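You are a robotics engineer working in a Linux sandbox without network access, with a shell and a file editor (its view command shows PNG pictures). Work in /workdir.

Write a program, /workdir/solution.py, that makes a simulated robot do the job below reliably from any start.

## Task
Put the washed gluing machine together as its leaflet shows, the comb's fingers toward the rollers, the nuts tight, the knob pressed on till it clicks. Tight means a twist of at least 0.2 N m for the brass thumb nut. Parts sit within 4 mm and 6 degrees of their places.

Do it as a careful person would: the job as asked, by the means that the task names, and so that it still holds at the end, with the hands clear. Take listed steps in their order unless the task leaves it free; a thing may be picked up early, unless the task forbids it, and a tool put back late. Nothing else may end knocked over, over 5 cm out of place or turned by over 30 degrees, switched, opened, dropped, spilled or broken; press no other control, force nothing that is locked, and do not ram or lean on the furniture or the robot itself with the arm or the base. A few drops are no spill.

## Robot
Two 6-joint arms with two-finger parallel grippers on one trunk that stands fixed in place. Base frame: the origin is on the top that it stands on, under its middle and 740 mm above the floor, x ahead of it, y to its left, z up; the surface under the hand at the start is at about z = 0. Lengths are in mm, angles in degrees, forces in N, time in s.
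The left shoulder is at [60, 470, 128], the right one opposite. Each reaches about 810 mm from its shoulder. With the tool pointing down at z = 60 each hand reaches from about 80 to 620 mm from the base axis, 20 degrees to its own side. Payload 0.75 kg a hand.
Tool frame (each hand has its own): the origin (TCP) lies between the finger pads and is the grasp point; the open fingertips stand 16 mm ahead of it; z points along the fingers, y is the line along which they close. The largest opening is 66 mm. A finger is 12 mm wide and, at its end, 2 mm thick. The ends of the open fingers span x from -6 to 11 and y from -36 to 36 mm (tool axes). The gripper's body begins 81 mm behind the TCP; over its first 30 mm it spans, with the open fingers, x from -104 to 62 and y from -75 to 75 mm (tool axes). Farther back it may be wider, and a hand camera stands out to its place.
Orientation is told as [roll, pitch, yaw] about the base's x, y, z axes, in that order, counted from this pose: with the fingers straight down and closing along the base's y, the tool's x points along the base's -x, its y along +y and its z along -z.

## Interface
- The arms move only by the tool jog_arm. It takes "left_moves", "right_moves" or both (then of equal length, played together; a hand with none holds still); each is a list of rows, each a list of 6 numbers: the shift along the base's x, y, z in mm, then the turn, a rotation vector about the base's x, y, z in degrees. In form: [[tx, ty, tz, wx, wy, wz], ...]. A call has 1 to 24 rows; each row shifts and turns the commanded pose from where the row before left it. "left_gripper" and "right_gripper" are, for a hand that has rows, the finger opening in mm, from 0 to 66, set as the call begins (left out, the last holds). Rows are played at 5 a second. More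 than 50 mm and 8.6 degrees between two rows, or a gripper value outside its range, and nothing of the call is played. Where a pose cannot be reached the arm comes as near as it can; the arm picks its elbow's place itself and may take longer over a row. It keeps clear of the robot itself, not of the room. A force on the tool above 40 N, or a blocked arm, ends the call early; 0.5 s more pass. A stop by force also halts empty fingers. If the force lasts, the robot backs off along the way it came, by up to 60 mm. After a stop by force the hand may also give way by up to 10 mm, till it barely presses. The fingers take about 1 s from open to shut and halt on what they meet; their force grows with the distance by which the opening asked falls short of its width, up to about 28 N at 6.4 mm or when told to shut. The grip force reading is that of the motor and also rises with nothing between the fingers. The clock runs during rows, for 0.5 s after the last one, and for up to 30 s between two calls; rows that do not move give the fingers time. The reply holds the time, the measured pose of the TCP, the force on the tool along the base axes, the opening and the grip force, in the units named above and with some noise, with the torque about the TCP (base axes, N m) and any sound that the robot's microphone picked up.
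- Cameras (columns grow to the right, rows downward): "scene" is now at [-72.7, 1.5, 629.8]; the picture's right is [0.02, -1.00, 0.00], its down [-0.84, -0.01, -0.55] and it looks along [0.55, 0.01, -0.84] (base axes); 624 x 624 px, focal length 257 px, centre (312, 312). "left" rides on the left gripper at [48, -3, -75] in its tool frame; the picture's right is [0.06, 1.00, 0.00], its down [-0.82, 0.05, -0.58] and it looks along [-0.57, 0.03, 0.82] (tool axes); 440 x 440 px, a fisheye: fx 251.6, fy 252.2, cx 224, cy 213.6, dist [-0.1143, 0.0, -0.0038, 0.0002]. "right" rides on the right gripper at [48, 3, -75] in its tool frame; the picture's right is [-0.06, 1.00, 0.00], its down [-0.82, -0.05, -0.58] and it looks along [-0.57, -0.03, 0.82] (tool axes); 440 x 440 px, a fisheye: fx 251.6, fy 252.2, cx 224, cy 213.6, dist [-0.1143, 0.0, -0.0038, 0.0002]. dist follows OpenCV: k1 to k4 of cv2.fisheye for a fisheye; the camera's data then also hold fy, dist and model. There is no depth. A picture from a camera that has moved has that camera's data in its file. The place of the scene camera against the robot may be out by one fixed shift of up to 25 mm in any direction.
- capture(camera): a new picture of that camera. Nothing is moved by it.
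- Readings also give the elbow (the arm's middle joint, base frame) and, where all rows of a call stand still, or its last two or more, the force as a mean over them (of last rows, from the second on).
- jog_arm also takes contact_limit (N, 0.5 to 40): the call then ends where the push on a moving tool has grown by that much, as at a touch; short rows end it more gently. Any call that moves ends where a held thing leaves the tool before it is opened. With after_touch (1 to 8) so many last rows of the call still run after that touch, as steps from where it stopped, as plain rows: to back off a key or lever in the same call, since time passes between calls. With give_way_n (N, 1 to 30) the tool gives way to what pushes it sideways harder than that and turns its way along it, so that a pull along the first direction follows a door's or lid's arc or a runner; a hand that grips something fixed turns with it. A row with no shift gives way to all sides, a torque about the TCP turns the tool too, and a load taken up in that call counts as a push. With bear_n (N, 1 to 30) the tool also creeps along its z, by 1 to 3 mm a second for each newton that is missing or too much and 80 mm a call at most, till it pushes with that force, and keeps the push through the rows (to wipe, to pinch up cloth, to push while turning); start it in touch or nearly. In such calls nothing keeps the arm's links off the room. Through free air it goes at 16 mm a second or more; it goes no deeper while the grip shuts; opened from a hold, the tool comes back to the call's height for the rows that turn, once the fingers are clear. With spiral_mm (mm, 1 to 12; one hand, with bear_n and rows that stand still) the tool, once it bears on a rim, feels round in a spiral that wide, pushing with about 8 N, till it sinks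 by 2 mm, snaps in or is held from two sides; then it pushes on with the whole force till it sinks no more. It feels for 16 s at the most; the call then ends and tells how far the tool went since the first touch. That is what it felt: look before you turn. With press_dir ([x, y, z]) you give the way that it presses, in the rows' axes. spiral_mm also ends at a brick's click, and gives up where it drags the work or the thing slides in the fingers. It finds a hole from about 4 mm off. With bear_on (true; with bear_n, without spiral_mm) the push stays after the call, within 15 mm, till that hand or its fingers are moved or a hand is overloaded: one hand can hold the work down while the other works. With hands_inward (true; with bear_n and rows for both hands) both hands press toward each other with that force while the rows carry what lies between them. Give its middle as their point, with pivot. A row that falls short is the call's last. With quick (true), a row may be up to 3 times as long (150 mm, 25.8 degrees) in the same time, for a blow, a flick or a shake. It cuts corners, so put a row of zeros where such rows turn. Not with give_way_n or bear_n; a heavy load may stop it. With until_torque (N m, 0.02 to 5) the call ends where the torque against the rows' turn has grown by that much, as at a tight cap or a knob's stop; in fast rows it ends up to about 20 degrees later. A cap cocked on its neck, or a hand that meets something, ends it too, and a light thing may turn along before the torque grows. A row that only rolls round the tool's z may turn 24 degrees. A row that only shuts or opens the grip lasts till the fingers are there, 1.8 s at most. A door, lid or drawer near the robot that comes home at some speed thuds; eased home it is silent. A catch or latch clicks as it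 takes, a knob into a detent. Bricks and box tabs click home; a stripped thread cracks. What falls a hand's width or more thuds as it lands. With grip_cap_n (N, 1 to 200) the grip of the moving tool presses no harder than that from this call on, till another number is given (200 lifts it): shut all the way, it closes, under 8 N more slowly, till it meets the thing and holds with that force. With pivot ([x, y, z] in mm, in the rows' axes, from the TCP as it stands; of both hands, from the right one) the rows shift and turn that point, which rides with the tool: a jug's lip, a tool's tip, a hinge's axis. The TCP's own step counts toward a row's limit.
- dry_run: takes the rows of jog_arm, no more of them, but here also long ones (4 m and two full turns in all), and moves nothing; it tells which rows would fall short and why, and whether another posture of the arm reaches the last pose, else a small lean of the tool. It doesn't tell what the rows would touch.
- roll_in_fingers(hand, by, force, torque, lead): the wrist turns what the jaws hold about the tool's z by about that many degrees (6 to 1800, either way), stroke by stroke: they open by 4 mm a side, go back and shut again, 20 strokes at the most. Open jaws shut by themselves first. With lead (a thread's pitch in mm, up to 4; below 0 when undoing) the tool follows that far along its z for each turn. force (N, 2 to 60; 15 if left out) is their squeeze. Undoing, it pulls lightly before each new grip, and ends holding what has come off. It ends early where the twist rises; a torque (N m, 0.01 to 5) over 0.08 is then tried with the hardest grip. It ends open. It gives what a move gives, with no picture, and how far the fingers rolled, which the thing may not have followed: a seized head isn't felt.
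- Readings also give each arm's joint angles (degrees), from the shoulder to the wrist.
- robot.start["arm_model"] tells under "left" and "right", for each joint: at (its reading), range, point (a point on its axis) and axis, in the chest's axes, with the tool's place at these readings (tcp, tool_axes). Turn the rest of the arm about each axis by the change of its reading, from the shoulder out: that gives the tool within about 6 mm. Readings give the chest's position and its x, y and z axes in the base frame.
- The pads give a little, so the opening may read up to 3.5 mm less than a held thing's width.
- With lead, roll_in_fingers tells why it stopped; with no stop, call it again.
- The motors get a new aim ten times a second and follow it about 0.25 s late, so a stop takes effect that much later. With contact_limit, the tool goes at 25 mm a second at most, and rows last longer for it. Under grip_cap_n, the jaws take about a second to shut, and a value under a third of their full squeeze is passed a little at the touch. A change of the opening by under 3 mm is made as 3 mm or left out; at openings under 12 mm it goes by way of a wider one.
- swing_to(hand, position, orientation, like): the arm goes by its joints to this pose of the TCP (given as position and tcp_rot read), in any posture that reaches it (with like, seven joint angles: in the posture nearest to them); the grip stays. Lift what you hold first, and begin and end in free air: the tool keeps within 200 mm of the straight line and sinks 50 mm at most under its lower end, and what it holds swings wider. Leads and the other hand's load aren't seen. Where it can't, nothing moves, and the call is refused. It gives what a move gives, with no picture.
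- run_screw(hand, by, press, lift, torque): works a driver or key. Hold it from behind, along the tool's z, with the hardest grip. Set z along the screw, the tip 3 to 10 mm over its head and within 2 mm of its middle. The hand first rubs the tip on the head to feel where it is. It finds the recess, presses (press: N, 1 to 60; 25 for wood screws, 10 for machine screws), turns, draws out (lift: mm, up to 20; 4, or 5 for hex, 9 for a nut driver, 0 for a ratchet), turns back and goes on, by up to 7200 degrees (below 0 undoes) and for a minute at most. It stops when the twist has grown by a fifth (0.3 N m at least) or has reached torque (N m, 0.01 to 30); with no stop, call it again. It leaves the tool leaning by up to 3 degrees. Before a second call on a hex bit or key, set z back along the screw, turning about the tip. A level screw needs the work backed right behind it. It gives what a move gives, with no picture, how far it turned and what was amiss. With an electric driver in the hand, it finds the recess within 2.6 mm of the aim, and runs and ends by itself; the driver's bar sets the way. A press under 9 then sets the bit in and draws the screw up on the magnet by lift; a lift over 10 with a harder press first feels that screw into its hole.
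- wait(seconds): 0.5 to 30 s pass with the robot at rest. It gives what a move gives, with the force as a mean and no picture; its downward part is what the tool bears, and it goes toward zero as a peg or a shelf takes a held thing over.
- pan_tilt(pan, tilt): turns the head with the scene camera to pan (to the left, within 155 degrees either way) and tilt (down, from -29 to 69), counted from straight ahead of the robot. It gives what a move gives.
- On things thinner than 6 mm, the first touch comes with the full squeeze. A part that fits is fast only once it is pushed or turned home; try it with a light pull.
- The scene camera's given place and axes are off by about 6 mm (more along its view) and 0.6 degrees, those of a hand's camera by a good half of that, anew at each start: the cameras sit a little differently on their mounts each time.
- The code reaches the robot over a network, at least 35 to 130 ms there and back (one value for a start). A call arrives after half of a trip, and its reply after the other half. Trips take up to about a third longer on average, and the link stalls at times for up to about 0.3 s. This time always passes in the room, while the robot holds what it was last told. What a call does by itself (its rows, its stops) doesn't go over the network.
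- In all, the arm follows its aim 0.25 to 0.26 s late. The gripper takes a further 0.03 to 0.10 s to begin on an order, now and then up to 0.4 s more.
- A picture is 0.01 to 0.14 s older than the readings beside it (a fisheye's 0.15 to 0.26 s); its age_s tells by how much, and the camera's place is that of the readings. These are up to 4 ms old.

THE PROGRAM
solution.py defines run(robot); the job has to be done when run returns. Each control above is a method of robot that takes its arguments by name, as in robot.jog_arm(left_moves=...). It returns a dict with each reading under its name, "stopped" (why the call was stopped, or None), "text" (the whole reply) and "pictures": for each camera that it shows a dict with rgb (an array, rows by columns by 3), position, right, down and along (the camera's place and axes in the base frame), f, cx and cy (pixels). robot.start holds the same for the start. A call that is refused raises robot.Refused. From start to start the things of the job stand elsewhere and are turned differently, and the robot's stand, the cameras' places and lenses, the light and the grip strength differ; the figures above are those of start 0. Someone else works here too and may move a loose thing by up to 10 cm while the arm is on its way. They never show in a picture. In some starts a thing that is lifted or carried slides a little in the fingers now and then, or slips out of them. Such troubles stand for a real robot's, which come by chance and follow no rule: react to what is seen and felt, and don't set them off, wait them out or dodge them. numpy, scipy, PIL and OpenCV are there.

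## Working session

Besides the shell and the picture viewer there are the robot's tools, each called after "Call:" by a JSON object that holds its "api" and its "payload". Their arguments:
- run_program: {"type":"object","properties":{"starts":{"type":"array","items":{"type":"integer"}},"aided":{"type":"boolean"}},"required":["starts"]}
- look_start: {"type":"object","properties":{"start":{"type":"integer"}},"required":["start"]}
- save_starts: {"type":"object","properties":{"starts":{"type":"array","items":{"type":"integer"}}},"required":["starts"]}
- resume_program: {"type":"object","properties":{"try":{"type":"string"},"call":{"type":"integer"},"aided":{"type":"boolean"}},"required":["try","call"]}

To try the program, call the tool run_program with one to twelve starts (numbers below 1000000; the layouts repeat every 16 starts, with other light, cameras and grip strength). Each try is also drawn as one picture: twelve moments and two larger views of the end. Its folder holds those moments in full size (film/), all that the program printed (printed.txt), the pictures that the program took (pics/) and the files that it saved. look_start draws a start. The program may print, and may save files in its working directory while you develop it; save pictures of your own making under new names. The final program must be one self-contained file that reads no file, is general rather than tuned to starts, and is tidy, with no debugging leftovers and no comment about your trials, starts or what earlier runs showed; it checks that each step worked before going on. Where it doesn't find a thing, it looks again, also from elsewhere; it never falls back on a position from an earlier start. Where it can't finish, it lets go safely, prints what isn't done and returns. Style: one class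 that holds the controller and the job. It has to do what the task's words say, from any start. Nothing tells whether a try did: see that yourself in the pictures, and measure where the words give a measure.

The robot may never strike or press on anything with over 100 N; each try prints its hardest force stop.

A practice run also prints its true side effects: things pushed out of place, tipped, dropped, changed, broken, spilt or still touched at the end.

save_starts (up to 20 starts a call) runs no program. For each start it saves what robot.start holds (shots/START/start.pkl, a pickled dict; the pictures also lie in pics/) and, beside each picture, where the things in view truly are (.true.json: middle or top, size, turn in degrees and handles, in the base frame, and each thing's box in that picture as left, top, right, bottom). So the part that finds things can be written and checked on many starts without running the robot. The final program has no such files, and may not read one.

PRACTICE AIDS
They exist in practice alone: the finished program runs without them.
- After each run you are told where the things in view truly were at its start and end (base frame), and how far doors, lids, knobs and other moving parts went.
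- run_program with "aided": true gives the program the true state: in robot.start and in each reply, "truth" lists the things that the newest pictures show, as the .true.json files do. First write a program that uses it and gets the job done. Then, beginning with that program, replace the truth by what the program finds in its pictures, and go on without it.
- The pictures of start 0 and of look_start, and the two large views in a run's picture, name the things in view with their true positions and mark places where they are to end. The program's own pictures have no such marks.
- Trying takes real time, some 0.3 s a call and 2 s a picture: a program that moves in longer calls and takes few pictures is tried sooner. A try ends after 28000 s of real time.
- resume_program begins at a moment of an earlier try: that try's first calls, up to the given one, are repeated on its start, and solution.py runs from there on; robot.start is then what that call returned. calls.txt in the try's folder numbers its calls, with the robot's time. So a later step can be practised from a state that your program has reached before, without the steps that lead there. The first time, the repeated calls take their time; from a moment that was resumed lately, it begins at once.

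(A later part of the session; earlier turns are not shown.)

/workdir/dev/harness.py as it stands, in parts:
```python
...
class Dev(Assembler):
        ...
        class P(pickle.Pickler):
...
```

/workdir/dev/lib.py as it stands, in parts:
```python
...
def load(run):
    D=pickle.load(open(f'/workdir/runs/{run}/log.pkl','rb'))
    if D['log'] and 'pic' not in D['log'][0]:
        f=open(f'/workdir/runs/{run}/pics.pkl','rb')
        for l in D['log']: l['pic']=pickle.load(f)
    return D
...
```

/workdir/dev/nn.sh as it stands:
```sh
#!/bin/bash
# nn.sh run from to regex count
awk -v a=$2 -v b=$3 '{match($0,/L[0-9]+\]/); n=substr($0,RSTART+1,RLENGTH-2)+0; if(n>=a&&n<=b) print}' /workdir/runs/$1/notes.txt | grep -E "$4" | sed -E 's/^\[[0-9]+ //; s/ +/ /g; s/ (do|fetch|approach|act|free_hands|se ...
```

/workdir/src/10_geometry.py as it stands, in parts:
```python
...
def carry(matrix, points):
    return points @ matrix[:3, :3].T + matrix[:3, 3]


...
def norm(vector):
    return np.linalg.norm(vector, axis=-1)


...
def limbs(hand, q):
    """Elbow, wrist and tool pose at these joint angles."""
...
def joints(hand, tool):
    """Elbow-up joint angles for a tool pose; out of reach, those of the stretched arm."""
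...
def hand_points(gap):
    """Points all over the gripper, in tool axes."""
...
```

```bash
cd /workdir/dev; grep -h -B3 "robot's body" ../runs/04[0-3]_*/notes.txt | grep -E "PLAN|TEXT|SETBACK" | sed -E 's/ +/ /g' | cut -c1-260 | head -40
```

```text
[477 955s L145] TEXT [ 1.63 5.53 2.78 2.07 -7.40 -2.04] ["right hand out of reach, approached as far as the arm can: row 1 (row 1: the arm would meet the robot's body; short by 4.0 mm and 0.0 degrees)"]
[854 2040s L279] TEXT [ 1.02 9.40 1.01 -2.94 -4.72 8.27] ["right hand out of reach, approached as far as the arm can: row 2 (row 2: the arm would meet the robot's body; short by 6.0 mm and 0.0 degrees)"]
[855 2041s L279] TEXT [ 1.13 21.29 1.60 -8.88 -13.03 19.41] ["right hand out of reach, approached as far as the arm can: row 3 (row 3: the arm would meet the robot's body; short by 3.0 mm and 0.0 degrees)"]
[447 1142s L116] PLAN nut right 49.84 False [ 128.50 -281.11 12.26] tool z [-0.53 0.51 -0.68] x [-0.70 0.19 0.69]
[452 1157s L117] TEXT [ 4.84 4.80 3.32 6.74 -6.45 -5.99] ["right hand out of reach, approached as far as the arm can: row 1 (row 1: the arm would meet the robot's body; short by 4.0 mm and 0.0 degrees)"]
[453 1158s L117] TEXT [ 7.75 7.34 4.63 11.23 -9.71 -9.78] ["right hand out of reach, approached as far as the arm can: row 1 (row 1: the arm would meet the robot's body; short by 4.0 mm and 1.0 degrees)"]
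[454 1159s L117] TEXT [ 10.75 10.04 5.45 15.67 -12.47 -12.55] ["right hand out of reach, approached as far as the arm can: row 1 (row 1: the arm would meet the robot's body; short by 4.0 mm and 0.0 degrees)"]
[455 1160s L117] TEXT [ 13.90 12.87 6.07 20.48 -14.98 -15.66] ["right hand out of reach, approached as far as the arm can: row 1 (row 1: the arm would meet the robot's body; short by 3.0 mm and 0.0 degrees)"]
[456 1161s L117] TEXT [ 17.14 15.88 6.46 25.76 -17.09 -19.17] ["right hand out of reach, approached as far as the arm can: row 1 (row 1: the arm would meet the robot's body; short by 4.0 mm and 0.0 degrees)"]
[458 1162s L118] TEXT [ 23.98 22.35 6.49 37.54 -19.89 -26.93] ["right hand out of reach, approached as far as the arm can: row 1 (row 1: the arm would meet the robot's body; short by 5.0 mm and 0.0 degrees)"]
[459 1163s L118] TEXT [ 30.94 28.95 5.54 49.51 -20.62 -34.44] ["right hand out of reach, approached as far as the arm can: row 1 (row 1: the arm would meet the robot's body; short by 4.0 mm and 0.0 degrees)"]
[470 1196s L120] PLAN nut right 51.12 False [ 127.33 -282.16 12.93] tool z [-0.52 0.52 -0.68] x [-0.70 0.20 0.69]
[473 1207s L121] TEXT [ 2.25 7.60 2.96 4.88 -8.30 -8.99] ["right hand out of reach, approached as far as the arm can: row 2 (row 2: the arm would meet the robot's body; short by 6.0 mm and 1.0 degrees)"]
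[483 1249s L123] TEXT [ 2.08 6.21 3.37 3.81 -8.12 -7.68] []
[485 1252s L124] TEXT [ 5.95 9.78 5.29 8.92 -13.26 -11.14] ["right hand out of reach, approached as far as the arm can: row 5 (row 5: the arm would meet the robot's body; short by 10.0 mm and 0.0 degrees)"]
[544 1420s L151] TEXT [ 4.68 8.39 6.08 6.23 -13.16 -8.97] []
[546 1423s L152] TEXT [ 10.95 13.28 7.87 14.73 -19.44 -18.11] ["right hand out of reach, approached as far as the arm can: row 4 (row 4: the arm would meet the robot's body; short by 8.0 mm and 1.0 degrees)"]
[796 2011s L228] PLAN nut right 53.37 False [ 127.83 -281.93 13.82] tool z [-0.51 0.51 -0.69] x [-0.71 0.20 0.67]
[799 2028s L228] TEXT [ 10.22 6.36 19.79 13.79 -24.69 -8.93] ["right hand out of reach, approached as far as the arm can: row 10 (row 10: the arm would meet the robot's body; short by 12.0 mm and 2.0 degrees)"]
[856 2218s L253] PLAN nut right 53.59 False [ 127.84 -282.27 13.58] tool z [-0.52 0.51 -0.69] x [-0.70 0.20 0.68]
[859 2228s L254] TEXT [ 5.75 6.53 1.48 4.57 -6.35 -5.52] ["right hand out of reach, approached as far as the arm can: row 1 (row 1: the arm would meet the robot's body; short by 3.0 mm and 1.0 degrees)"]
[915 2411s L280] PLAN nut right 56.34 False [ 127.33 -281.89 12.75] tool z [-0.52 0.51 -0.68] x [-0.70 0.20 0.68]
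[918 2423s L281] TEXT [ 12.03 7.63 4.26 8.48 -11.49 -7.51] ["right hand out of reach, approached as far as the arm can: row 4 (row 4: the arm would meet the robot's body; short by 8.0 mm and 1.0 degrees)"]
[980 2634s L308] TEXT [ 5.54 -3.13 11.85 -4.14 -10.65 3.20] []
[981 2634s L309] PLAN nut right 56.18 False [ 127.68 -281.38 12.59] tool z [-0.52 0.51 -0.68] x [-0.71 0.19 0.68]
[982 2643s L309] TEXT [ 11.63 1.27 12.71 6.44 -13.83 -5.64] ["right hand out of reach, approached as far as the arm can: row 20 (row 20: the arm would meet the robot's body; short by 23.0 mm and 0.0 degrees)"]
[984 2646s L310] TEXT [ 22.66 9.85 16.21 22.08 -23.68 -15.98] ["right hand out of reach, approached as far as the arm can: row 1 (row 1: the arm would meet the robot's body; short by 4.0 mm and 1.0 degrees)"]
[1094 3025s L358] PLAN nut right 57.8 False [ 127.94 -282.37 13.65] tool z [-0.55 0.49 -0.68] x [-0.71 0.16 0.69]
[1099 3040s L359] TEXT [ 7.31 3.23 4.45 6.78 -9.84 -2.14] ["right hand out of reach, approached as far as the arm can: row 1 (row 1: the arm would meet the robot's body; short by 7.0 mm and 0.0 degrees)"]
[1100 3041s L359] TEXT [ 11.88 4.94 6.06 11.67 -14.60 -3.31] ["right hand out of reach, approached as far as the arm can: row 1 (row 1: the arm would meet the robot's body; short by 7.0 mm and 1.0 degrees)"]
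[1101 3042s L359] TEXT [ 15.98 8.22 6.93 17.54 -18.08 -6.68] ["right hand out of reach, approached as far as the arm can: row 1 (row 1: the arm would meet the robot's body; short by 7.0 mm and 0.0 degrees)"]
[1102 3043s L359] TEXT [ 20.20 11.82 7.45 24.24 -21.01 -10.77] ["right hand out of reach, approached as far as the arm can: row 1 (row 1: the arm would meet the robot's body; short by 7.0 mm and 0.0 degrees)"]
[1103 3043s L359] TEXT [ 24.52 15.64 7.59 31.63 -23.24 -15.44] ["right hand out of reach, approached as far as the arm can: row 1 (row 1: the arm would meet the robot's body; short by 7.0 mm and 0.0 degrees)"]
[1105 3045s L360] TEXT [ 32.40 23.21 7.08 46.29 -25.26 -25.09] ["right hand out of reach, approached as far as the arm can: row 1 (row 1: the arm would meet the robot's body; short by 5.0 mm and 0.0 degrees)"]
[1106 3045s L360] TEXT [ 40.22 30.69 5.35 59.99 -24.80 -33.28] ["right hand out of reach, approached as far as the arm can: row 1 (row 1: the arm would meet the robot's body; short by 5.0 mm and 0.0 degrees)"]
[1175 3276s L390] PLAN nut right 57.94 False [ 127.40 -281.82 12.66] tool z [-0.51 0.52 -0.68] x [-0.70 0.20 0.68]
[1180 3298s L391] TEXT [ 9.53 8.29 1.33 3.24 -9.19 -2.54] ["right hand out of reach, approached as far as the arm can: row 1 (row 1: the arm would meet the robot's body; short by 5.0 mm and 1.0 degrees)"]
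[758 1387s L175] PLAN nut right 22.44 False [ 149.29 -356.40 6.04] tool z [-0.31 0.00 -0.95] x [-0.95 -0.00 0.31]
[761 1397s L176] TEXT [-2.84 2.71 1.86 1.85 -3.20 -2.43] ["right hand out of reach, approached as far as the arm can: row 5 (row 5: the arm would meet the robot's body; short by 5.0 mm and 0.0 degrees)"]
[761 1397s L176] SETBACK the right arm was halted: it would meet the robot's body do:2023 fetch:1697 take:1625 grab:1584 glide:1282 follow:1275 play:2149 play:1254
```

```bash
cd /workdir/dev; grep -h "SETBACK" ../runs/04[0-3]_*/notes.txt | sed -E 's/^\[[^]]*\] SETBACK //; s/:[0-9]+//g; s/(left|right) (arm|hand)/X/' | sort | uniq -c | sort -rn | cut -c1-170 | head -50
```

```text
     36 no free way for the X look_at travel park travel
     14 no bearing is seen within reach fetch choose
     13 no comb is seen within reach fetch choose
     10 no pan is seen within reach do fetch choose
      9 no nut is seen within reach fetch choose
      8 the cap bar was let fall fetch take grab shift trace play
      8 the X does not get to where it is sent fetch take grab line_up
      7 the nut was let fall fetch take grab shift trace play
      7 the nut does not lie where it was seen fetch take refit
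      7 no brass roller is seen within reach fetch choose
      6 the nut was let fall approach travel follow play
      6 the nut has swung round in the fingers do mount start_nut insert peck check_hold
      6 the comb was let fall approach travel follow play
      6 no rubber roller is seen within reach fetch choose
      6 no nut is seen within reach do fetch choose
      6 no cap bar is seen within reach do fetch choose
      5 the nut was let fall fetch set_down travel follow play
      5 no spacer is seen within reach fetch choose
      4 the spacer was let fall fetch take grab shift trace play
      4 the nut does not lie where it was seen do fetch take refit
      4 the knob is not seen in its place do press_home locate
      4 the cap bar was let fall approach travel follow play
      4 the bearing was let fall fetch take grab shift trace play
      4 the bearing was let fall approach travel follow play
      4 the X does not get to where it is sent do mount start_knob line_up
      4 no free way for the X fetch take travel park travel
      3 the spacer was let fall approach travel follow play
      3 the pan does not lie where it was seen do fetch take refit
      3 the nut slipped out of the X do fetch take grab shift trace play
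      3 the nut slipped out of the X do fetch set_down travel follow play
      3 the fingers did not close on the nut fetch take grab
      3 the brass roller does not lie where it was seen fetch take refit
      3 the bearing was let fall fetch set_down travel follow play
      3 the X was halted: it would meet the robot's body do fetch take grab glide follow play play
      2 the steel roller has swung round in the fingers do mount put_in insert peck check_hold
      2 the pan does not go home do mount put_in lower
      2 the nut was let fall shift trace play
      2 the nut slipped out of the X fetch take grab shift trace play play
      2 the nut does not lie where it was seen fetch take grab refit
      2 the nut does not lie where it was seen do fetch take grab refit
      2 the knob was let fall shift trace play
      2 the knob was let fall approach travel follow play
      2 the brass roller slipped out of the X shift trace play play
      2 the brass roller is not seen in the fingers do fetch take grab
      2 the bearing slipped out of the X do mount approach travel follow play play
      2 the bearing slipped out of the X do fetch take grab shift trace play play
      2 the X was halted: stopped in row 10 (left hand): the force on the tool passed its limit at 40 N (the readings are from after the stop); the commanded pose is now 
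      2 the X was halted: it would meet the robot's body do fetch set_down glide follow play play
      2 no bearing is seen within reach do fetch choose
      1 the rubber roller was let fall fetch take grab shift trace play
```

```bash
cd /workdir/dev; grep -B6 "halted: it would meet" ../runs/04[2-3]_*/notes.txt | grep -E "PLAN|TEXT|SETBACK" | sed -E 's/ +/ /g; s/^..\/runs\///; s/\/notes.txt//; s/out of reach, approached as far as the arm can//' | cut -c1-230 | head -30; grep -E "PLAN|set " ../runs/043_start87/notes.txt | cut -c1-170 | head -40
```

```text
042_start78-[758 1387s L175] PLAN nut right 22.44 False [ 149.29 -356.40 6.04] tool z [-0.31 0.00 -0.95] x [-0.95 -0.00 0.31]
042_start78-[761 1397s L176] TEXT [-2.84 2.71 1.86 1.85 -3.20 -2.43] ["right hand : row 5 (row 5: the arm would meet the robot's body; short by 5.0 mm and 0.0 degrees)"]
042_start78:[761 1397s L176] SETBACK the right arm was halted: it would meet the robot's body do:2023 fetch:1697 take:1625 grab:1584 glide:1282 follow:1275 play:2149 play:1254
042_start85-[360 748s L112] PLAN bearing left 2.56 True [141.66 60.67 7.74] tool z [-0.00 -0.00 -1.00] x [ 0.01 1.00 -0.00]
042_start85-[363 759s L113] PLAN bearing right 19.81 False [ 152.13 -365.53 7.48] tool z [-0.31 0.03 -0.95] x [-0.94 0.11 0.31]
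042_start85-[367 775s L114] TEXT [ 0.50 5.33 0.98 1.02 -4.58 -1.20] ["right hand : row 4 (row 4: the arm would meet the robot's body; short by 5.0 mm and 0.0 degrees)"]
042_start85:[367 775s L114] SETBACK the right arm was halted: it would meet the robot's body do:2023 fetch:1697 take:1625 grab:1584 glide:1282 follow:1275 play:2149 play:1254
042_start85-[454 996s L150] PLAN bearing right 23.23 False [ 151.85 -366.17 6.74] tool z [-0.31 0.02 -0.95] x [ 0.95 -0.11 -0.31]
042_start85-[459 1020s L151] TEXT [ 0.39 2.35 1.82 1.17 -3.09 -0.36] ["right hand : row 3 (row 3: the arm would meet the robot's body; short by 6.0 mm and 0.0 degrees)"]
042_start85:[459 1020s L151] SETBACK the right arm was halted: it would meet the robot's body do:2023 fetch:1697 take:1625 grab:1584 glide:1282 follow:1275 play:2149 play:1254
043_start104-[106 299s L39] PLAN bearing right 9.09 True [ 201.02 -402.75 8.02] tool z [-0.22 0.21 -0.95] x [ 0.69 -0.66 -0.31]
043_start104-[112 316s L40] TEXT [ 0.13 2.31 1.71 0.89 -5.38 -1.42] ["right hand : row 2 (row 2: the arm would meet the robot's body; short by 4.0 mm and 0.0 degrees)"]
043_start104:[112 316s L40] SETBACK the right arm was halted: it would meet the robot's body do:2039 fetch:1710 take:1637 grab:1598 line_up:1323 play:2165 play:1265
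043_start87-[131 392s L44] TEXT [ -1.19 5.26 3.06 12.67 0.48 -15.12] ["left hand : row 3 (row 3: the arm would meet the robot's body; short by 9.0 mm and 1.0 degrees)"]
043_start87:[131 392s L44] SETBACK the left arm was halted: it would meet the robot's body do:2039 fetch:1716 set_down:1668 glide:1293 follow:1286 play:2165 play:1265
043_start87-[162 492s L52] TEXT [-0.21 1.18 0.25 2.70 0.27 -3.06] ["left hand : row 5 (row 5: the arm would meet the robot's body; short by 6.0 mm and 0.0 degrees)"]
043_start87:[162 492s L52] SETBACK the left arm was halted: it would meet the robot's body do:2039 fetch:1716 set_down:1668 glide:1293 follow:1286 play:2165 play:1265
043_start87-[167 497s L54] TEXT [ 0.08 1.33 0.12 5.00 -0.30 -5.16] ["left hand : row 4 (row 4: the arm would meet the robot's body; short by 6.0 mm and 0.0 degrees)"]
043_start87:[167 497s L54] SETBACK the left arm was halted: it would meet the robot's body set_down:1668 glide:1293 follow:1286 play:2165 play:1265
[53 166s L24] PLAN bearing right 10.95 True [ 187.19 -413.53    7.70] tool z [-0.33 -0.30 -0.89] x [-0.65 -0.61  0.45]
[80 210s L32] PLAN bearing right 24.9 False [ 614.55 -391.31    7.92] tool z [ 0.00 -0.00 -1.00] x [ 0.57 -0.82  0.00]
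[96 267s L35] PLAN bearing right 176.51 False [ 302.23 -453.04    7.42] tool z [-0.52 -0.27 -0.81] x [-0.72 -0.38  0.59]
[111 322s L39] set [-1.84 -0.51 -0.29 -0.09  0.71  0.79]
[115 326s L40] PLAN bearing left 38.14 False [136.53 -59.17  16.04] tool z [-0.56 -0.42 -0.71] x [ 0.56  0.44 -0.70]
[138 406s L46] set [-5.95 -1.83  0.82 -0.08  0.13 -0.42]
[146 427s L48] PLAN bearing left 39.66 False [131.41 -62.94  16.51] tool z [-0.62 -0.36 -0.70] x [ 0.61  0.36 -0.71]
[173 503s L56] set [ 0.52 -1.55  1.81 -2.05  1.61  1.73]
[181 523s L58] PLAN bearing right 2.22 True [150.88  -1.92   8.42] tool z [ 0.09 -0.12 -0.99] x [ 0.51 -0.85  0.15]
[207 566s L66] PLAN pan right 0.85 True [459.72 -48.45  14.01] tool z [ 0.04  0.15 -0.99] x [-0.04 -0.99 -0.16]
[250 640s L80] set [-0.98  0.17 -2.12  0.77 -0.64 -0.20]
[256 656s L82] PLAN pan right 1.38 True [460.88 -44.07  14.12] tool z [ 0.03  0.16 -0.99] x [-0.04 -0.99 -0.16]
[289 719s L91] PLAN brass roller left 0.9 True [187.05 268.37  36.56] tool z [-0.05 -0.15 -0.99] x [ 0.29  0.95 -0.16]
[314 776s L98] PLAN comb left 5.88 True [371.54 215.46  18.48] tool z [ 0.01  0.03 -1.00] x [-0.29 -0.96 -0.03]
[340 820s L106] PLAN steel roller left 5.23 True [310.65 230.98  27.37] tool z [-0.09 -0.30 -0.95] x [ 0.27  0.91 -0.31]
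[367 869s L114] PLAN spacer right 9.91 True [ 399.15 -465.41   20.42] tool z [-0.14 -0.42 -0.90] x [-0.30 -0.85  0.44]
[395 919s L122] PLAN spacer right 1.09 True [ 479.54 -381.28   20.88] tool z [-0.01  0.01 -1.00] x [-0.89 -0.45  0.00]
[422 969s L130] PLAN rubber roller left 2.03 True [252.50 249.89  29.02] tool z [ 0.05  0.16 -0.99] x [0.28 0.94 0.17]
[447 1018s L137] PLAN bearing right 16.57 False [ 378.22 -418.13    7.50] tool z [ 0.00 -0.00 -1.00] x [-1.00 -0.07 -0.00]
[464 1066s L141] set [ 0.82  2.05  1.66  0.72 -0.05 -0.40]
[468 1070s L142] PLAN bearing left 2.57 True [139.30  61.81   7.73] tool z [ 0.00  0.00 -1.00] x [-0.02  1.00  0.00]
[493 1113s L150] PLAN bearing right 2.64 True [ 567.23 -433.24    7.62] tool z [ 0.00 -0.00 -1.00] x [-0.40 -0.91  0.00]
[522 1162s L158] PLAN cap bar right 11.72 True [ 265.78 -547.78    6.34] tool z [-0.14 -0.43 -0.89] x [-0.29 -0.84  0.46]
[546 1198s L166] PLAN cap bar right 0.58 True [ 391.20 -253.71    5.66] tool z [ 0.00 -0.00 -1.00] x [-0.82 -0.57 -0.00]
[574 1237s L175] PLAN nut right 18.0 False [ 284.76 -300.93    6.43] tool z [ 0.00 -0.00 -1.00] x [-0.87 -0.50 -0.00]
[589 1270s L179] set [ 0.78 -1.28  0.33 -0.03 -0.16 -0.15]
[593 1274s L180] PLAN nut left 2.4 True [150.07  -0.39   6.79] tool z [-0.00 -0.00 -1.00] x [-0.26  0.97 -0.00]
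[693 1453s L193] PLAN nut right 18.02 False [ 134.29 -254.16    6.18] tool z [ 0.00  0.00 -1.00] x [-0.26 -0.97 -0.00]
[708 1486s L197] set [-0.09  0.45  0.29  0.21  0.07 -0.00]
[712 1490s L198] PLAN nut left 2.53 True [149.25   1.89   6.30] tool z [-0.00 -0.00 -1.00] x [-0.26  0.97  0.00]
[839 1691s L213] PLAN nut right 2.54 True [ 199.34 -224.05    6.11] tool z [-0.00  0.00 -1.00] x [-0.26 -0.97 -0.00]
[937 1857s L226] PLAN nut right 2.55 True [ 466.40 -475.83    6.03] tool z [ 0.00 -0.00 -1.00] x [-1.00  0.00 -0.00]
[1047 2038s L240] PLAN knob right 8.44 True [ 361.52 -344.37   27.03] tool z [ 0.04  0.48 -0.87] x [0.06 0.87 0.49]
```

```bash
cd /workdir/dev; ls ../runs/043_start87; grep CENSUS ../runs/043_start87/notes.txt; ./nn.sh 043_start87 30 36 "." 30 170; python - <<'E'
from mk import *
D=load('043_start87')
for i in (32,33,34,35):
    l=D['log'][i]; print(i,[(n,T[:3,3].round(),T[2,2].round(1),round(q,2)) for n,T,q in l.get('found',[])])
for i in (43,44,51,52,54):
    l=D['log'][i]; P=carry(l['tool'],hand_points(25)); q=joints(l['hand'],l['tool']); e,w,_=limbs(l['hand'],q)
    print(i,l['tool'][:3,3],l['tool'][:3,2],'min r',norm(P[:,:2]).min().round(),P[norm(P[:,:2]).argmin()],'wrist',w)
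E
```

```text
calls.txt
ck1.pkl
ck10.pkl
ck11.pkl
ck12.pkl
ck13.pkl
ck14.pkl
ck15.pkl
ck16.pkl
ck17.pkl
ck18.pkl
ck2.pkl
ck3.pkl
ck4.pkl
ck5.pkl
ck6.pkl
ck7.pkl
ck8.pkl
ck9.pkl
film
film.png
log.pkl
notes.txt
pics
pics.pkl
printed.txt
solution.py
[53 166s L24] CENSUS bea(187,-414,1.7) bea(615,-391,1.3) beav(302,-453,1.7) beav(378,-418,1.3) bra(187,268,1.6) cap(266,-548,1.4) cap(391,-254,1.4) com(372,215,1.6) kno(364,-351,1.4) nut(134,-254,1.6) nut(467,-477,1.7) nut(285,-301,1.7) nut(199,-224,1.6) pan(460,-48,1.4) rub(253,247,1.7) spa(480,-381,1.7) spa(399,-465,1.6) ste(311,231,1.5)
202s L30] hold 0.81 85 [-0.12 0.17 0.23 -0.39 -0.17 -0.30] frame 0.65 471
202s L30] PECK False [0.00 0.00 0.00] [ 0.08 -0.28 67.63 -0.36 0.06 0.21] short -7.29 [0.0, 1.6, 1.3]
205s L31] hold 0.81 79 [-0.05 0.01 0.28 -0.28 0.09 -0.19] frame 0.70 287
205s L31] LOW [ 0.15 0.27 5.19 -0.71 0.01 0.34] short 5.31 [0.5, 1.7, 0.9]
210s L32] CHECK [ 0.51 -0.39 -1.47 -1.04 0.14 -0.04] -1.25
210s L32] DONE 1 call 80 wall 333
210s L32] ===== 1 bearing
210s L32] PLAN bearing right 24.9 False [ 614.55 -391.31 7.92] tool z [ 0.00 -0.00 -1.00] x [ 0.57 -0.82 0.00]
244s L33] scan [array([ 0.47, 1.76, -1.22, -0.11, 0.02, -0.06])]
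244s L33] refit 0.77 [-0.09 0.17 -0.60 -0.09 0.02 -0.03]
251s L33] line_up 2 [-0.33 -0.57 0.47] [-0.05 -0.20 -0.19]
251s L34] refit 0.74 [-0.05 0.05 0.29 -0.16 -0.23 0.35]
253s L34] miss [-0.31 -0.82 0.13 -0.14 -0.32 0.09]
254s L34] gap 31.0 33.3
257s L34] STOP stopped in row 8 (right hand): the held thing left the tool; the commanded pose is now the
257s L34] SETBACK the bearing slipped out of the right hand
266s L34] TEXT [-0.99 -4.19 6.25 1.61 -4.97 -0.34] []
267s L35] ===== 1 bearing
267s L35] PLAN bearing right 176.51 False [ 302.23 -453.04 7.42] tool z [-0.52 -0.27 -0.81] x [-0.72 -0.38 0.59]
296s L36] scan [array([-0.58, -0.09, -1.32, -1.22, -1.80, 0.35])]
296s L36] refit 0.72 [-0.07 -0.06 -0.36 -0.03 0.01 0.07]
303s L36] line_up 2 [0.18 0.21 0.53] [ 0.23 -0.02 -0.31]
32 []
33 [('bearing', array([ 615.00, -390.00,    7.00]), np.float64(1.0), np.float64(1.64))]
34 []
35 [('bearing', array([ 567.00, -433.00,    8.00]), np.float64(-1.0), np.float64(1.46))]
43 [139.87 -57.43  72.21] [-0.61 -0.35 -0.71] min r 132.0 [123.90 -44.41 214.85] wrist [262.45  11.56 214.11]
44 [124.05  64.43  65.86] [ 0.59 -0.36 -0.72] min r 43.0 [ 23.12  36.61 108.18] wrist [  5.99 137.07 209.76]
51 [136.00 -57.36  71.83] [-0.64 -0.32 -0.70] min r 129.0 [120.79 -43.94  72.47] wrist [263.24   5.71 212.38]
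52 [148.37   8.75  65.99] [ 0.36 -0.61 -0.70] min r 56.0 [ 47.54  29.32 101.19] wrist [ 75.63 131.11 206.21]
54 [144.36  14.25  51.47] [ 0.35 -0.59 -0.73] min r 55.0 [ 47.93  27.95 153.55] wrist [ 75.08 132.00 197.25]
```

```bash
cd /workdir/dev; grep -B12 -A12 "force on the tool passed" ../runs/04[2-3]_*/notes.txt | sed -E 's/ +/ /g; s/^..\/runs\///; s/\/notes.txt//' | cut -c1-190 | head -70
```

```text
042_start74-[210 468s L69] hold 0.59 262 [ 0.01 -0.44 -0.50 0.02 0.67 -0.03] frame 0.79 9
042_start74-[211 475s L69] TEXT [ 0.16 -5.19 8.65 -1.78 -6.24 2.77] []
042_start74-[212 475s L69] TEXT [ 0.16 -5.19 8.65 -1.78 -6.24 2.77] []
042_start74-[213 475s L70] hold 0.55 261 [ 0.11 -0.01 0.01 0.09 0.44 -0.13] frame 0.62 269
042_start74-[215 478s L71] hold 0.59 261 [-0.22 -0.04 -0.13 -0.09 0.10 0.13] frame 0.67 315
042_start74-[218 485s L71] line_up 3 [-0.66 -0.45 -0.81] [0.38 0.23 0.14]
042_start74-[220 486s L72] hold 0.57 255 [ 0.08 0.00 0.12 -0.01 1.62 0.01] frame 0.69 304
042_start74-[220 486s L72] PECK False [0.00 0.00 0.00] [-0.61 0.40 19.58 -2.10 -0.15 -0.29] short -5.61 [2.1, -2.6, -0.5]
042_start74-[222 488s L73] hold 0.59 246 [-0.11 0.01 0.10 0.04 1.39 -0.07] frame 0.70 292
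042_start74-[222 488s L73] LOW [ 0.53 0.34 15.17 -3.76 -0.41 -0.21] short 22.52 [2.2, -0.6, 1.7]
042_start74-[224 490s L74] hold 0.61 249 [-0.01 0.06 -0.00 0.07 -0.46 -0.11] frame 0.71 294
042_start74-[224 490s L74] LOW [ 0.65 -0.09 13.91 -3.93 -0.14 -0.03] short 21.6 [2.5, 0.3, 10.8]
042_start74:[225 494s L74] STOP stopped in row 10 (left hand): the force on the tool passed its limit at 45 N (the reading
042_start74:[225 494s L74] SETBACK the left arm was halted: stopped in row 10 (left hand): the force on the tool passed its limit at 45 N (the readings are from after the stop); the commande
042_start74-[227 496s L75] hold 0.57 258 [-0.37 0.04 0.60 0.03 -0.44 -0.05] frame 0.58 201
042_start74-[228 503s L75] TEXT [-0.52 -5.88 9.30 1.97 -6.67 -0.30] []
042_start74-[230 508s L76] hold 0.62 256 [-0.30 -0.02 0.32 -0.00 -0.18 0.00] frame 0.78 184
042_start74-[232 513s L76] set [-2.77 -1.94 -0.07 -0.27 -0.04 -0.86]
042_start74-[238 525s L78] ===== 5 steel roller
042_start74-[238 525s L78] PLAN steel roller left 21.44 True [280.77 191.87 27.06] tool z [-0.24 0.57 -0.78] x [0.11 0.82 0.56]
042_start74-[240 534s L79] scan [array([-0.47, 0.07, 0.44, 0.11, 0.01, 0.01])]
042_start74-[240 534s L79] refit 0.59 [-0.00 0.19 0.03 -0.10 -0.00 0.02]
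042_start74-[244 545s L79] line_up 3 [-0.81 0.01 -0.10] [0.34 0.13 0.03]
042_start74-[245 545s L80] refit 0.57 [-0.01 0.39 -0.62 -0.08 -0.00 0.07]
042_start74-[246 547s L80] miss [-1.73 -0.33 -0.64 -0.26 -0.11 0.41]
042_start74-[247 548s L80] gap 29.1 30.9
042_start74-[249 550s L81] hold 0.62 253 [-0.15 -0.37 -1.99 0.35 -0.05 -0.48] frame 0.81 130
042_start74-[250 557s L81] TEXT [-0.85 -4.91 9.48 1.67 -7.05 0.03] []
042_start74-[252 562s L82] hold 0.56 254 [-0.12 -0.02 -0.01 -0.03 0.03 0.04] frame 0.59 236
042_start74-[254 565s L83] hold 0.59 256 [-0.32 -0.10 0.05 -0.26 -1.79 0.32] frame 0.67 320
042_start74-[259 576s L83] line_up 4 [-3.06 -0.83 1.77] [ 0.17 -0.11 0.21]
042_start74-[261 577s L84] hold 0.61 256 [ 0.53 0.05 0.84 -0.18 0.20 0.24] frame 0.70 308
042_start74-[261 577s L84] PECK False [0.00 0.00 0.00] [-0.68 -0.81 24.34 -0.54 0.09 -0.65] short -3.89 [0.4, -1.6, -0.3]
042_start74:[262 580s L84] STOP stopped in row 8 (left hand): the force on the tool passed its limit at 46 N (the readings
042_start74:[262 580s L84] SETBACK the left arm was halted: stopped in row 8 (left hand): the force on the tool passed its limit at 46 N (the readings are from after the stop); the commanded
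042_start74-[264 583s L85] hold 0.54 261 [-2.19 0.03 -0.33 0.56 1.00 -0.73] frame 0.60 220
042_start74-[265 590s L85] TEXT [-0.71 -6.34 9.89 1.41 -6.57 -0.19] []
042_start74-[267 595s L86] hold 0.62 260 [-0.61 0.06 -0.06 0.02 0.30 -0.02] frame 0.83 124
042_start74-[269 600s L86] set [ 0.41 1.15 0.51 -0.05 0.20 0.29]
042_start74-[275 611s L88] ===== 5 steel roller
042_start74-[275 611s L88] PLAN steel roller left 21.02 True [280.54 193.99 27.84] tool z [-0.24 0.57 -0.78] x [0.11 0.82 0.56]
042_start74-[277 620s L89] scan [array([-0.49, -0.32, -0.37, 0.18, 0.01, -0.08])]
042_start74-[277 620s L89] refit 0.61 [ 0.00 -0.02 -0.01 -0.02 -0.00 0.00]
042_start74-[281 631s L89] line_up 3 [ 0.02 1.07 -0.89] [ 0.82 0.09 -0.35]
042_start74-[282 631s L90] refit 0.56 [-0.09 0.56 -0.40 -0.48 -0.03 0.13]
042_start74-[283 632s L90] miss [-1.88 -1.40 -0.90 -0.15 -0.42 0.33]
042_start74-[284 634s L90] gap 29.2 31.3
042_start74-[286 636s L91] hold 0.63 248 [-0.10 -0.39 -2.20 0.14 0.41 -0.19] frame 0.82 129
042_start74-[287 642s L91] TEXT [-0.76 -5.22 9.88 1.51 -7.30 -0.05] []
042_start74-[289 647s L92] hold 0.56 249 [-0.06 -0.02 -0.07 -0.02 0.01 0.03] frame 0.58 224
042_start74-[291 650s L93] hold 0.63 247 [-0.17 -0.04 -0.11 -0.02 0.21 0.02] frame 0.69 311
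042_start74-[295 659s L93] line_up 4 [-0.30 -0.65 -0.60] [-0.12 0.04 0.30]
042_start74-[297 660s L94] hold 0.59 242 [ 0.11 0.02 0.17 -0.02 1.63 0.04] frame 0.70 289
042_start74-[297 660s L94] PECK False [0.00 0.00 0.00] [-0.51 0.57 20.56 -1.72 -0.05 -0.31] short -5.38 [0.9, -3.1, -0.1]
042_start74-[299 662s L95] hold 0.61 237 [ 0.14 -0.01 0.12 0.11 0.58 -0.17] frame 0.71 276
042_start74-[299 662s L95] LOW [ 0.73 -0.51 16.18 -2.62 -0.13 -0.12] short 21.29 [2.1, -0.5, 2.9]
042_start74-[301 664s L96] hold 0.62 238 [-0.14 0.04 -0.08 0.05 -0.24 -0.08] frame 0.71 280
042_start74-[301 664s L96] LOW [ 0.76 -0.06 15.58 -2.76 0.12 -0.01] short 20.97 [1.6, 3.0, 10.6]
042_start74:[302 667s L96] STOP stopped in row 9 (left hand): the force on the tool passed its limit at 40 N (the readings
042_start74:[302 667s L96] SETBACK the left arm was halted: stopped in row 9 (left hand): the force on the tool passed its limit at 40 N (the readings are from after the stop); the commanded
042_start74-[304 670s L97] hold 0.56 249 [-0.92 0.02 0.27 0.10 -0.43 -0.16] frame 0.59 201
042_start74-[305 676s L97] TEXT [-0.51 -6.05 9.46 1.73 -6.73 -0.41] []
042_start74-[307 682s L98] hold 0.60 250 [-0.27 0.03 0.13 0.01 0.00 -0.02] frame 0.77 181
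042_start74-[309 686s L98] set [ 0.06 1.79 0.35 -0.15 0.20 -0.07]
042_start74-[315 698s L100] ===== 5 steel roller
042_start74-[315 698s L100] PLAN steel roller left 21.25 True [279.83 196.72 27.30] tool z [-0.03 0.59 -0.81] x [-0.04 0.81 0.59]
042_start74-[317 706s L101] scan [array([ 0.00, 0.11, -0.54, -0.18, -0.01, -0.11])]
042_start74-[317 706s L101] refit 0.56 [-0.00 0.01 -0.01 -0.05 -0.00 0.00]
042_start74-[321 717s L101] line_up 3 [ 0.36 -0.91 0.14] [ 0.02 -0.00 -0.15]
042_start74-[322 717s L102] refit 0.61 [ 0.27 -0.15 0.10 0.04 0.00 0.06]
```

```bash
cd /workdir/dev; grep -B8 -A10 "force on the tool passed" ../runs/043_*/notes.txt | sed -E 's/ +/ /g; s/^..\/runs\///; s/\/notes.txt//; s/^043_//' | cut -c1-200 | head -48; grep -n "" ../runs/043_start86/calls.txt | sed -n '1,2p' | cut -c1-200
```

```text
start86-[509 989s L159] line_up 2 [ 0.25 -0.45 1.25] [-0.17 0.04 -0.32]
start86-[519 1006s L160] line_up 2 [-0.54 -0.07 -0.39] [-0.04 0.19 -0.30]
start86-[529 1024s L161] line_up 2 [ 0.10 -0.11 -0.27] [-0.12 0.06 -0.32]
start86-[539 1042s L162] line_up 2 [ 0.29 0.39 -1.47] [-0.20 0.04 -0.42]
start86-[549 1060s L163] line_up 2 [-0.40 -0.64 -0.53] [-0.20 0.09 -0.11]
start86-[559 1076s L164] line_up 2 [-0.12 -0.41 0.11] [-0.13 0.16 -0.41]
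start86-[569 1093s L165] line_up 2 [ 0.51 -0.36 -0.17] [-0.30 0.01 -0.41]
start86-[572 1098s L165] IDLE 7 0.08
start86:[582 1106s L165] STOP stopped in row 1 (left hand): the force on the tool passed its limit at 40 N (the readings
start86:[582 1106s L165] SETBACK the left arm was halted: stopped in row 1 (left hand): the force on the tool passed its limit at 40 N (the readings are from after the stop); the commanded pose is now
start86-[586 1112s L166] ===== 13 nut
start86-[588 1114s L167] SETBACK the left arm does not get to where it is sent do:2040 tighten:1904 regrip:1891 line_up:1319
start86-[592 1121s L168] ===== 13 nut
start86-[596 1128s L169] line_up 2 [-0.01 -0.02 -0.06] [-0.07 -0.14 -0.22]
start86-[599 1131s L169] IDLE 1 0.1
start86-[603 1134s L169] STOP stopped in row 1 (left hand): the held thing left the tool; the commanded pose is now the 
start86-[614 1143s L169] TWIST 0.39 [-0.35 0.08 0.20 -0.11 0.01 0.05 0.04 0.05 0.02 0.09 0.03 0.07 0.07 0.05 0.05 0.06]
start86-[621 1152s L170] line_up 2 [-0.06 -0.04 -0.15] [ 0.00 0.03 -0.37]
start86-[624 1155s L170] IDLE 1 0.1
start86-[626 1158s L170] STOP stopped in row 1 (left hand): the held thing left the tool; the commanded pose is now the 
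1:1 6.5 s jog_arm
2:2 8.6 s jog_arm
```

```bash
cd /workdir/dev; sed -E 's/ +/ /g' ../runs/043_start86/notes.txt | awk '/===== 13/{p=1} /DONE 14/{p=0} p' | grep -vE "line_up|hold" | cut -c1-190 | head -40; grep -h TWIST ../runs/043_*/notes.txt | sed -E 's/^\[[^]]*\] //; s/ +/ /g' | tail -22
```

```text
[480 939s L152] ===== 13 nut
[480 939s L152] PLAN nut left 2.53 True [138.30 3.46 5.61] tool z [-0.00 0.00 -1.00] x [-0.26 0.97 0.00]
[483 950s L153] scan [array([-0.20, -0.46, 2.22, -0.62, -0.14, 0.00])]
[483 950s L153] refit 0.66 [-0.10 0.14 0.45 -0.41 0.01 0.01]
[489 960s L154] refit 0.6 [ 0.20 0.43 -0.22 -0.65 -0.33 0.06]
[490 962s L154] miss [-0.82 -0.23 -1.03 0.09 0.67 -0.35]
[491 963s L154] gap 24.7 28.1
[501 976s L158] PECK False [0.00 0.00 0.00] [-0.01 0.58 6.78 1.23 0.59 -0.04] short -4.43 [0.6, -0.1, 11.6]
[572 1098s L165] IDLE 7 0.08
[582 1106s L165] STOP stopped in row 1 (left hand): the force on the tool passed its limit at 40 N (the readings
[582 1106s L165] SETBACK the left arm was halted: stopped in row 1 (left hand): the force on the tool passed its limit at 40 N (the readings are from after the stop); the commanded pose is n
[586 1112s L166] ===== 13 nut
[592 1121s L168] ===== 13 nut
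[599 1131s L169] IDLE 1 0.1
[603 1134s L169] STOP stopped in row 1 (left hand): the held thing left the tool; the commanded pose is now the 
[614 1143s L169] TWIST 0.39 [-0.35 0.08 0.20 -0.11 0.01 0.05 0.04 0.05 0.02 0.09 0.03 0.07 0.07 0.05 0.05 0.06]
[624 1155s L170] IDLE 1 0.1
[626 1158s L170] STOP stopped in row 1 (left hand): the held thing left the tool; the commanded pose is now the 
[639 1168s L170] TWIST 0.39 [-0.34 0.11 -0.05 0.04 0.06 0.08 0.04 0.00 -0.02 0.04 0.06 0.04 0.02 0.01 0.06 0.06]
[649 1180s L171] IDLE 1 0.1
[664 1192s L171] TWIST 0.39 [-0.12 0.32 0.25 0.19 0.11 0.21 0.39 0.33 0.30 0.20 0.17 0.19 0.39 0.32 0.34 0.23]
[674 1205s L172] IDLE 1 0.1
[678 1208s L172] TWIST 0.39 [-0.03 0.14 0.14 0.43 0.41]
TWIST 0.39 [-0.03 0.14 0.14 0.43 0.41]
TWIST 0.37 [-0.28 0.19 0.26 0.31 0.12 0.20 0.28 0.55]
TWIST 0.35 [-0.17 0.40 0.31]
TWIST 0.38 [-0.32 0.25 0.16 0.27 0.30 0.58]
TWIST 0.38 [-0.37 0.27 0.45 0.38]
TWIST 0.39 [ 0.00 0.13 0.14 -0.05 0.09 0.17 0.22 0.31 0.28 0.05 0.07 0.09 0.01 0.07 0.05 0.06]
TWIST 0.39 [-0.00 0.21 0.17 0.18 0.38 0.45]
TWIST 0.38 [-0.23 0.18 0.16 0.43 0.51]
TWIST 0.39 [-0.09 0.16 0.12 0.27 0.33 0.37 0.36 0.33 0.19 0.29 0.37 0.30 0.13 0.19 0.27 0.53]
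TWIST 0.36 [-0.34 0.26 0.32 0.42]
TWIST 0.37 [-0.26 0.37 0.45]
TWIST 0.37 [-0.25 0.26 0.32 0.58]
TWIST 0.37 [-0.06 0.18 0.25 0.36 0.41]
TWIST 0.35 [-0.06 0.06 0.21 0.21 0.03 0.07 0.12 -0.00 0.05 0.05 0.01 0.02 0.06 0.07 0.02 0.03]
TWIST 0.35 [-0.08 0.23 0.39 0.37]
TWIST 0.35 [-0.38 0.31 0.41]
TWIST 0.37 [-0.04 0.08 0.21 0.29 0.36 0.44]
TWIST 0.36 [-0.30 0.28 0.34 0.34 0.17 0.35 0.39]
TWIST 0.36 [-0.42 0.23 0.35 0.43]
TWIST 0.34 [0.07 0.34 0.14 0.30 0.34 0.31 0.43]
TWIST 0.37 [-0.12 0.15 0.22 0.30 0.42 0.43]
TWIST 0.39 [-0.37 0.31 0.47]
```

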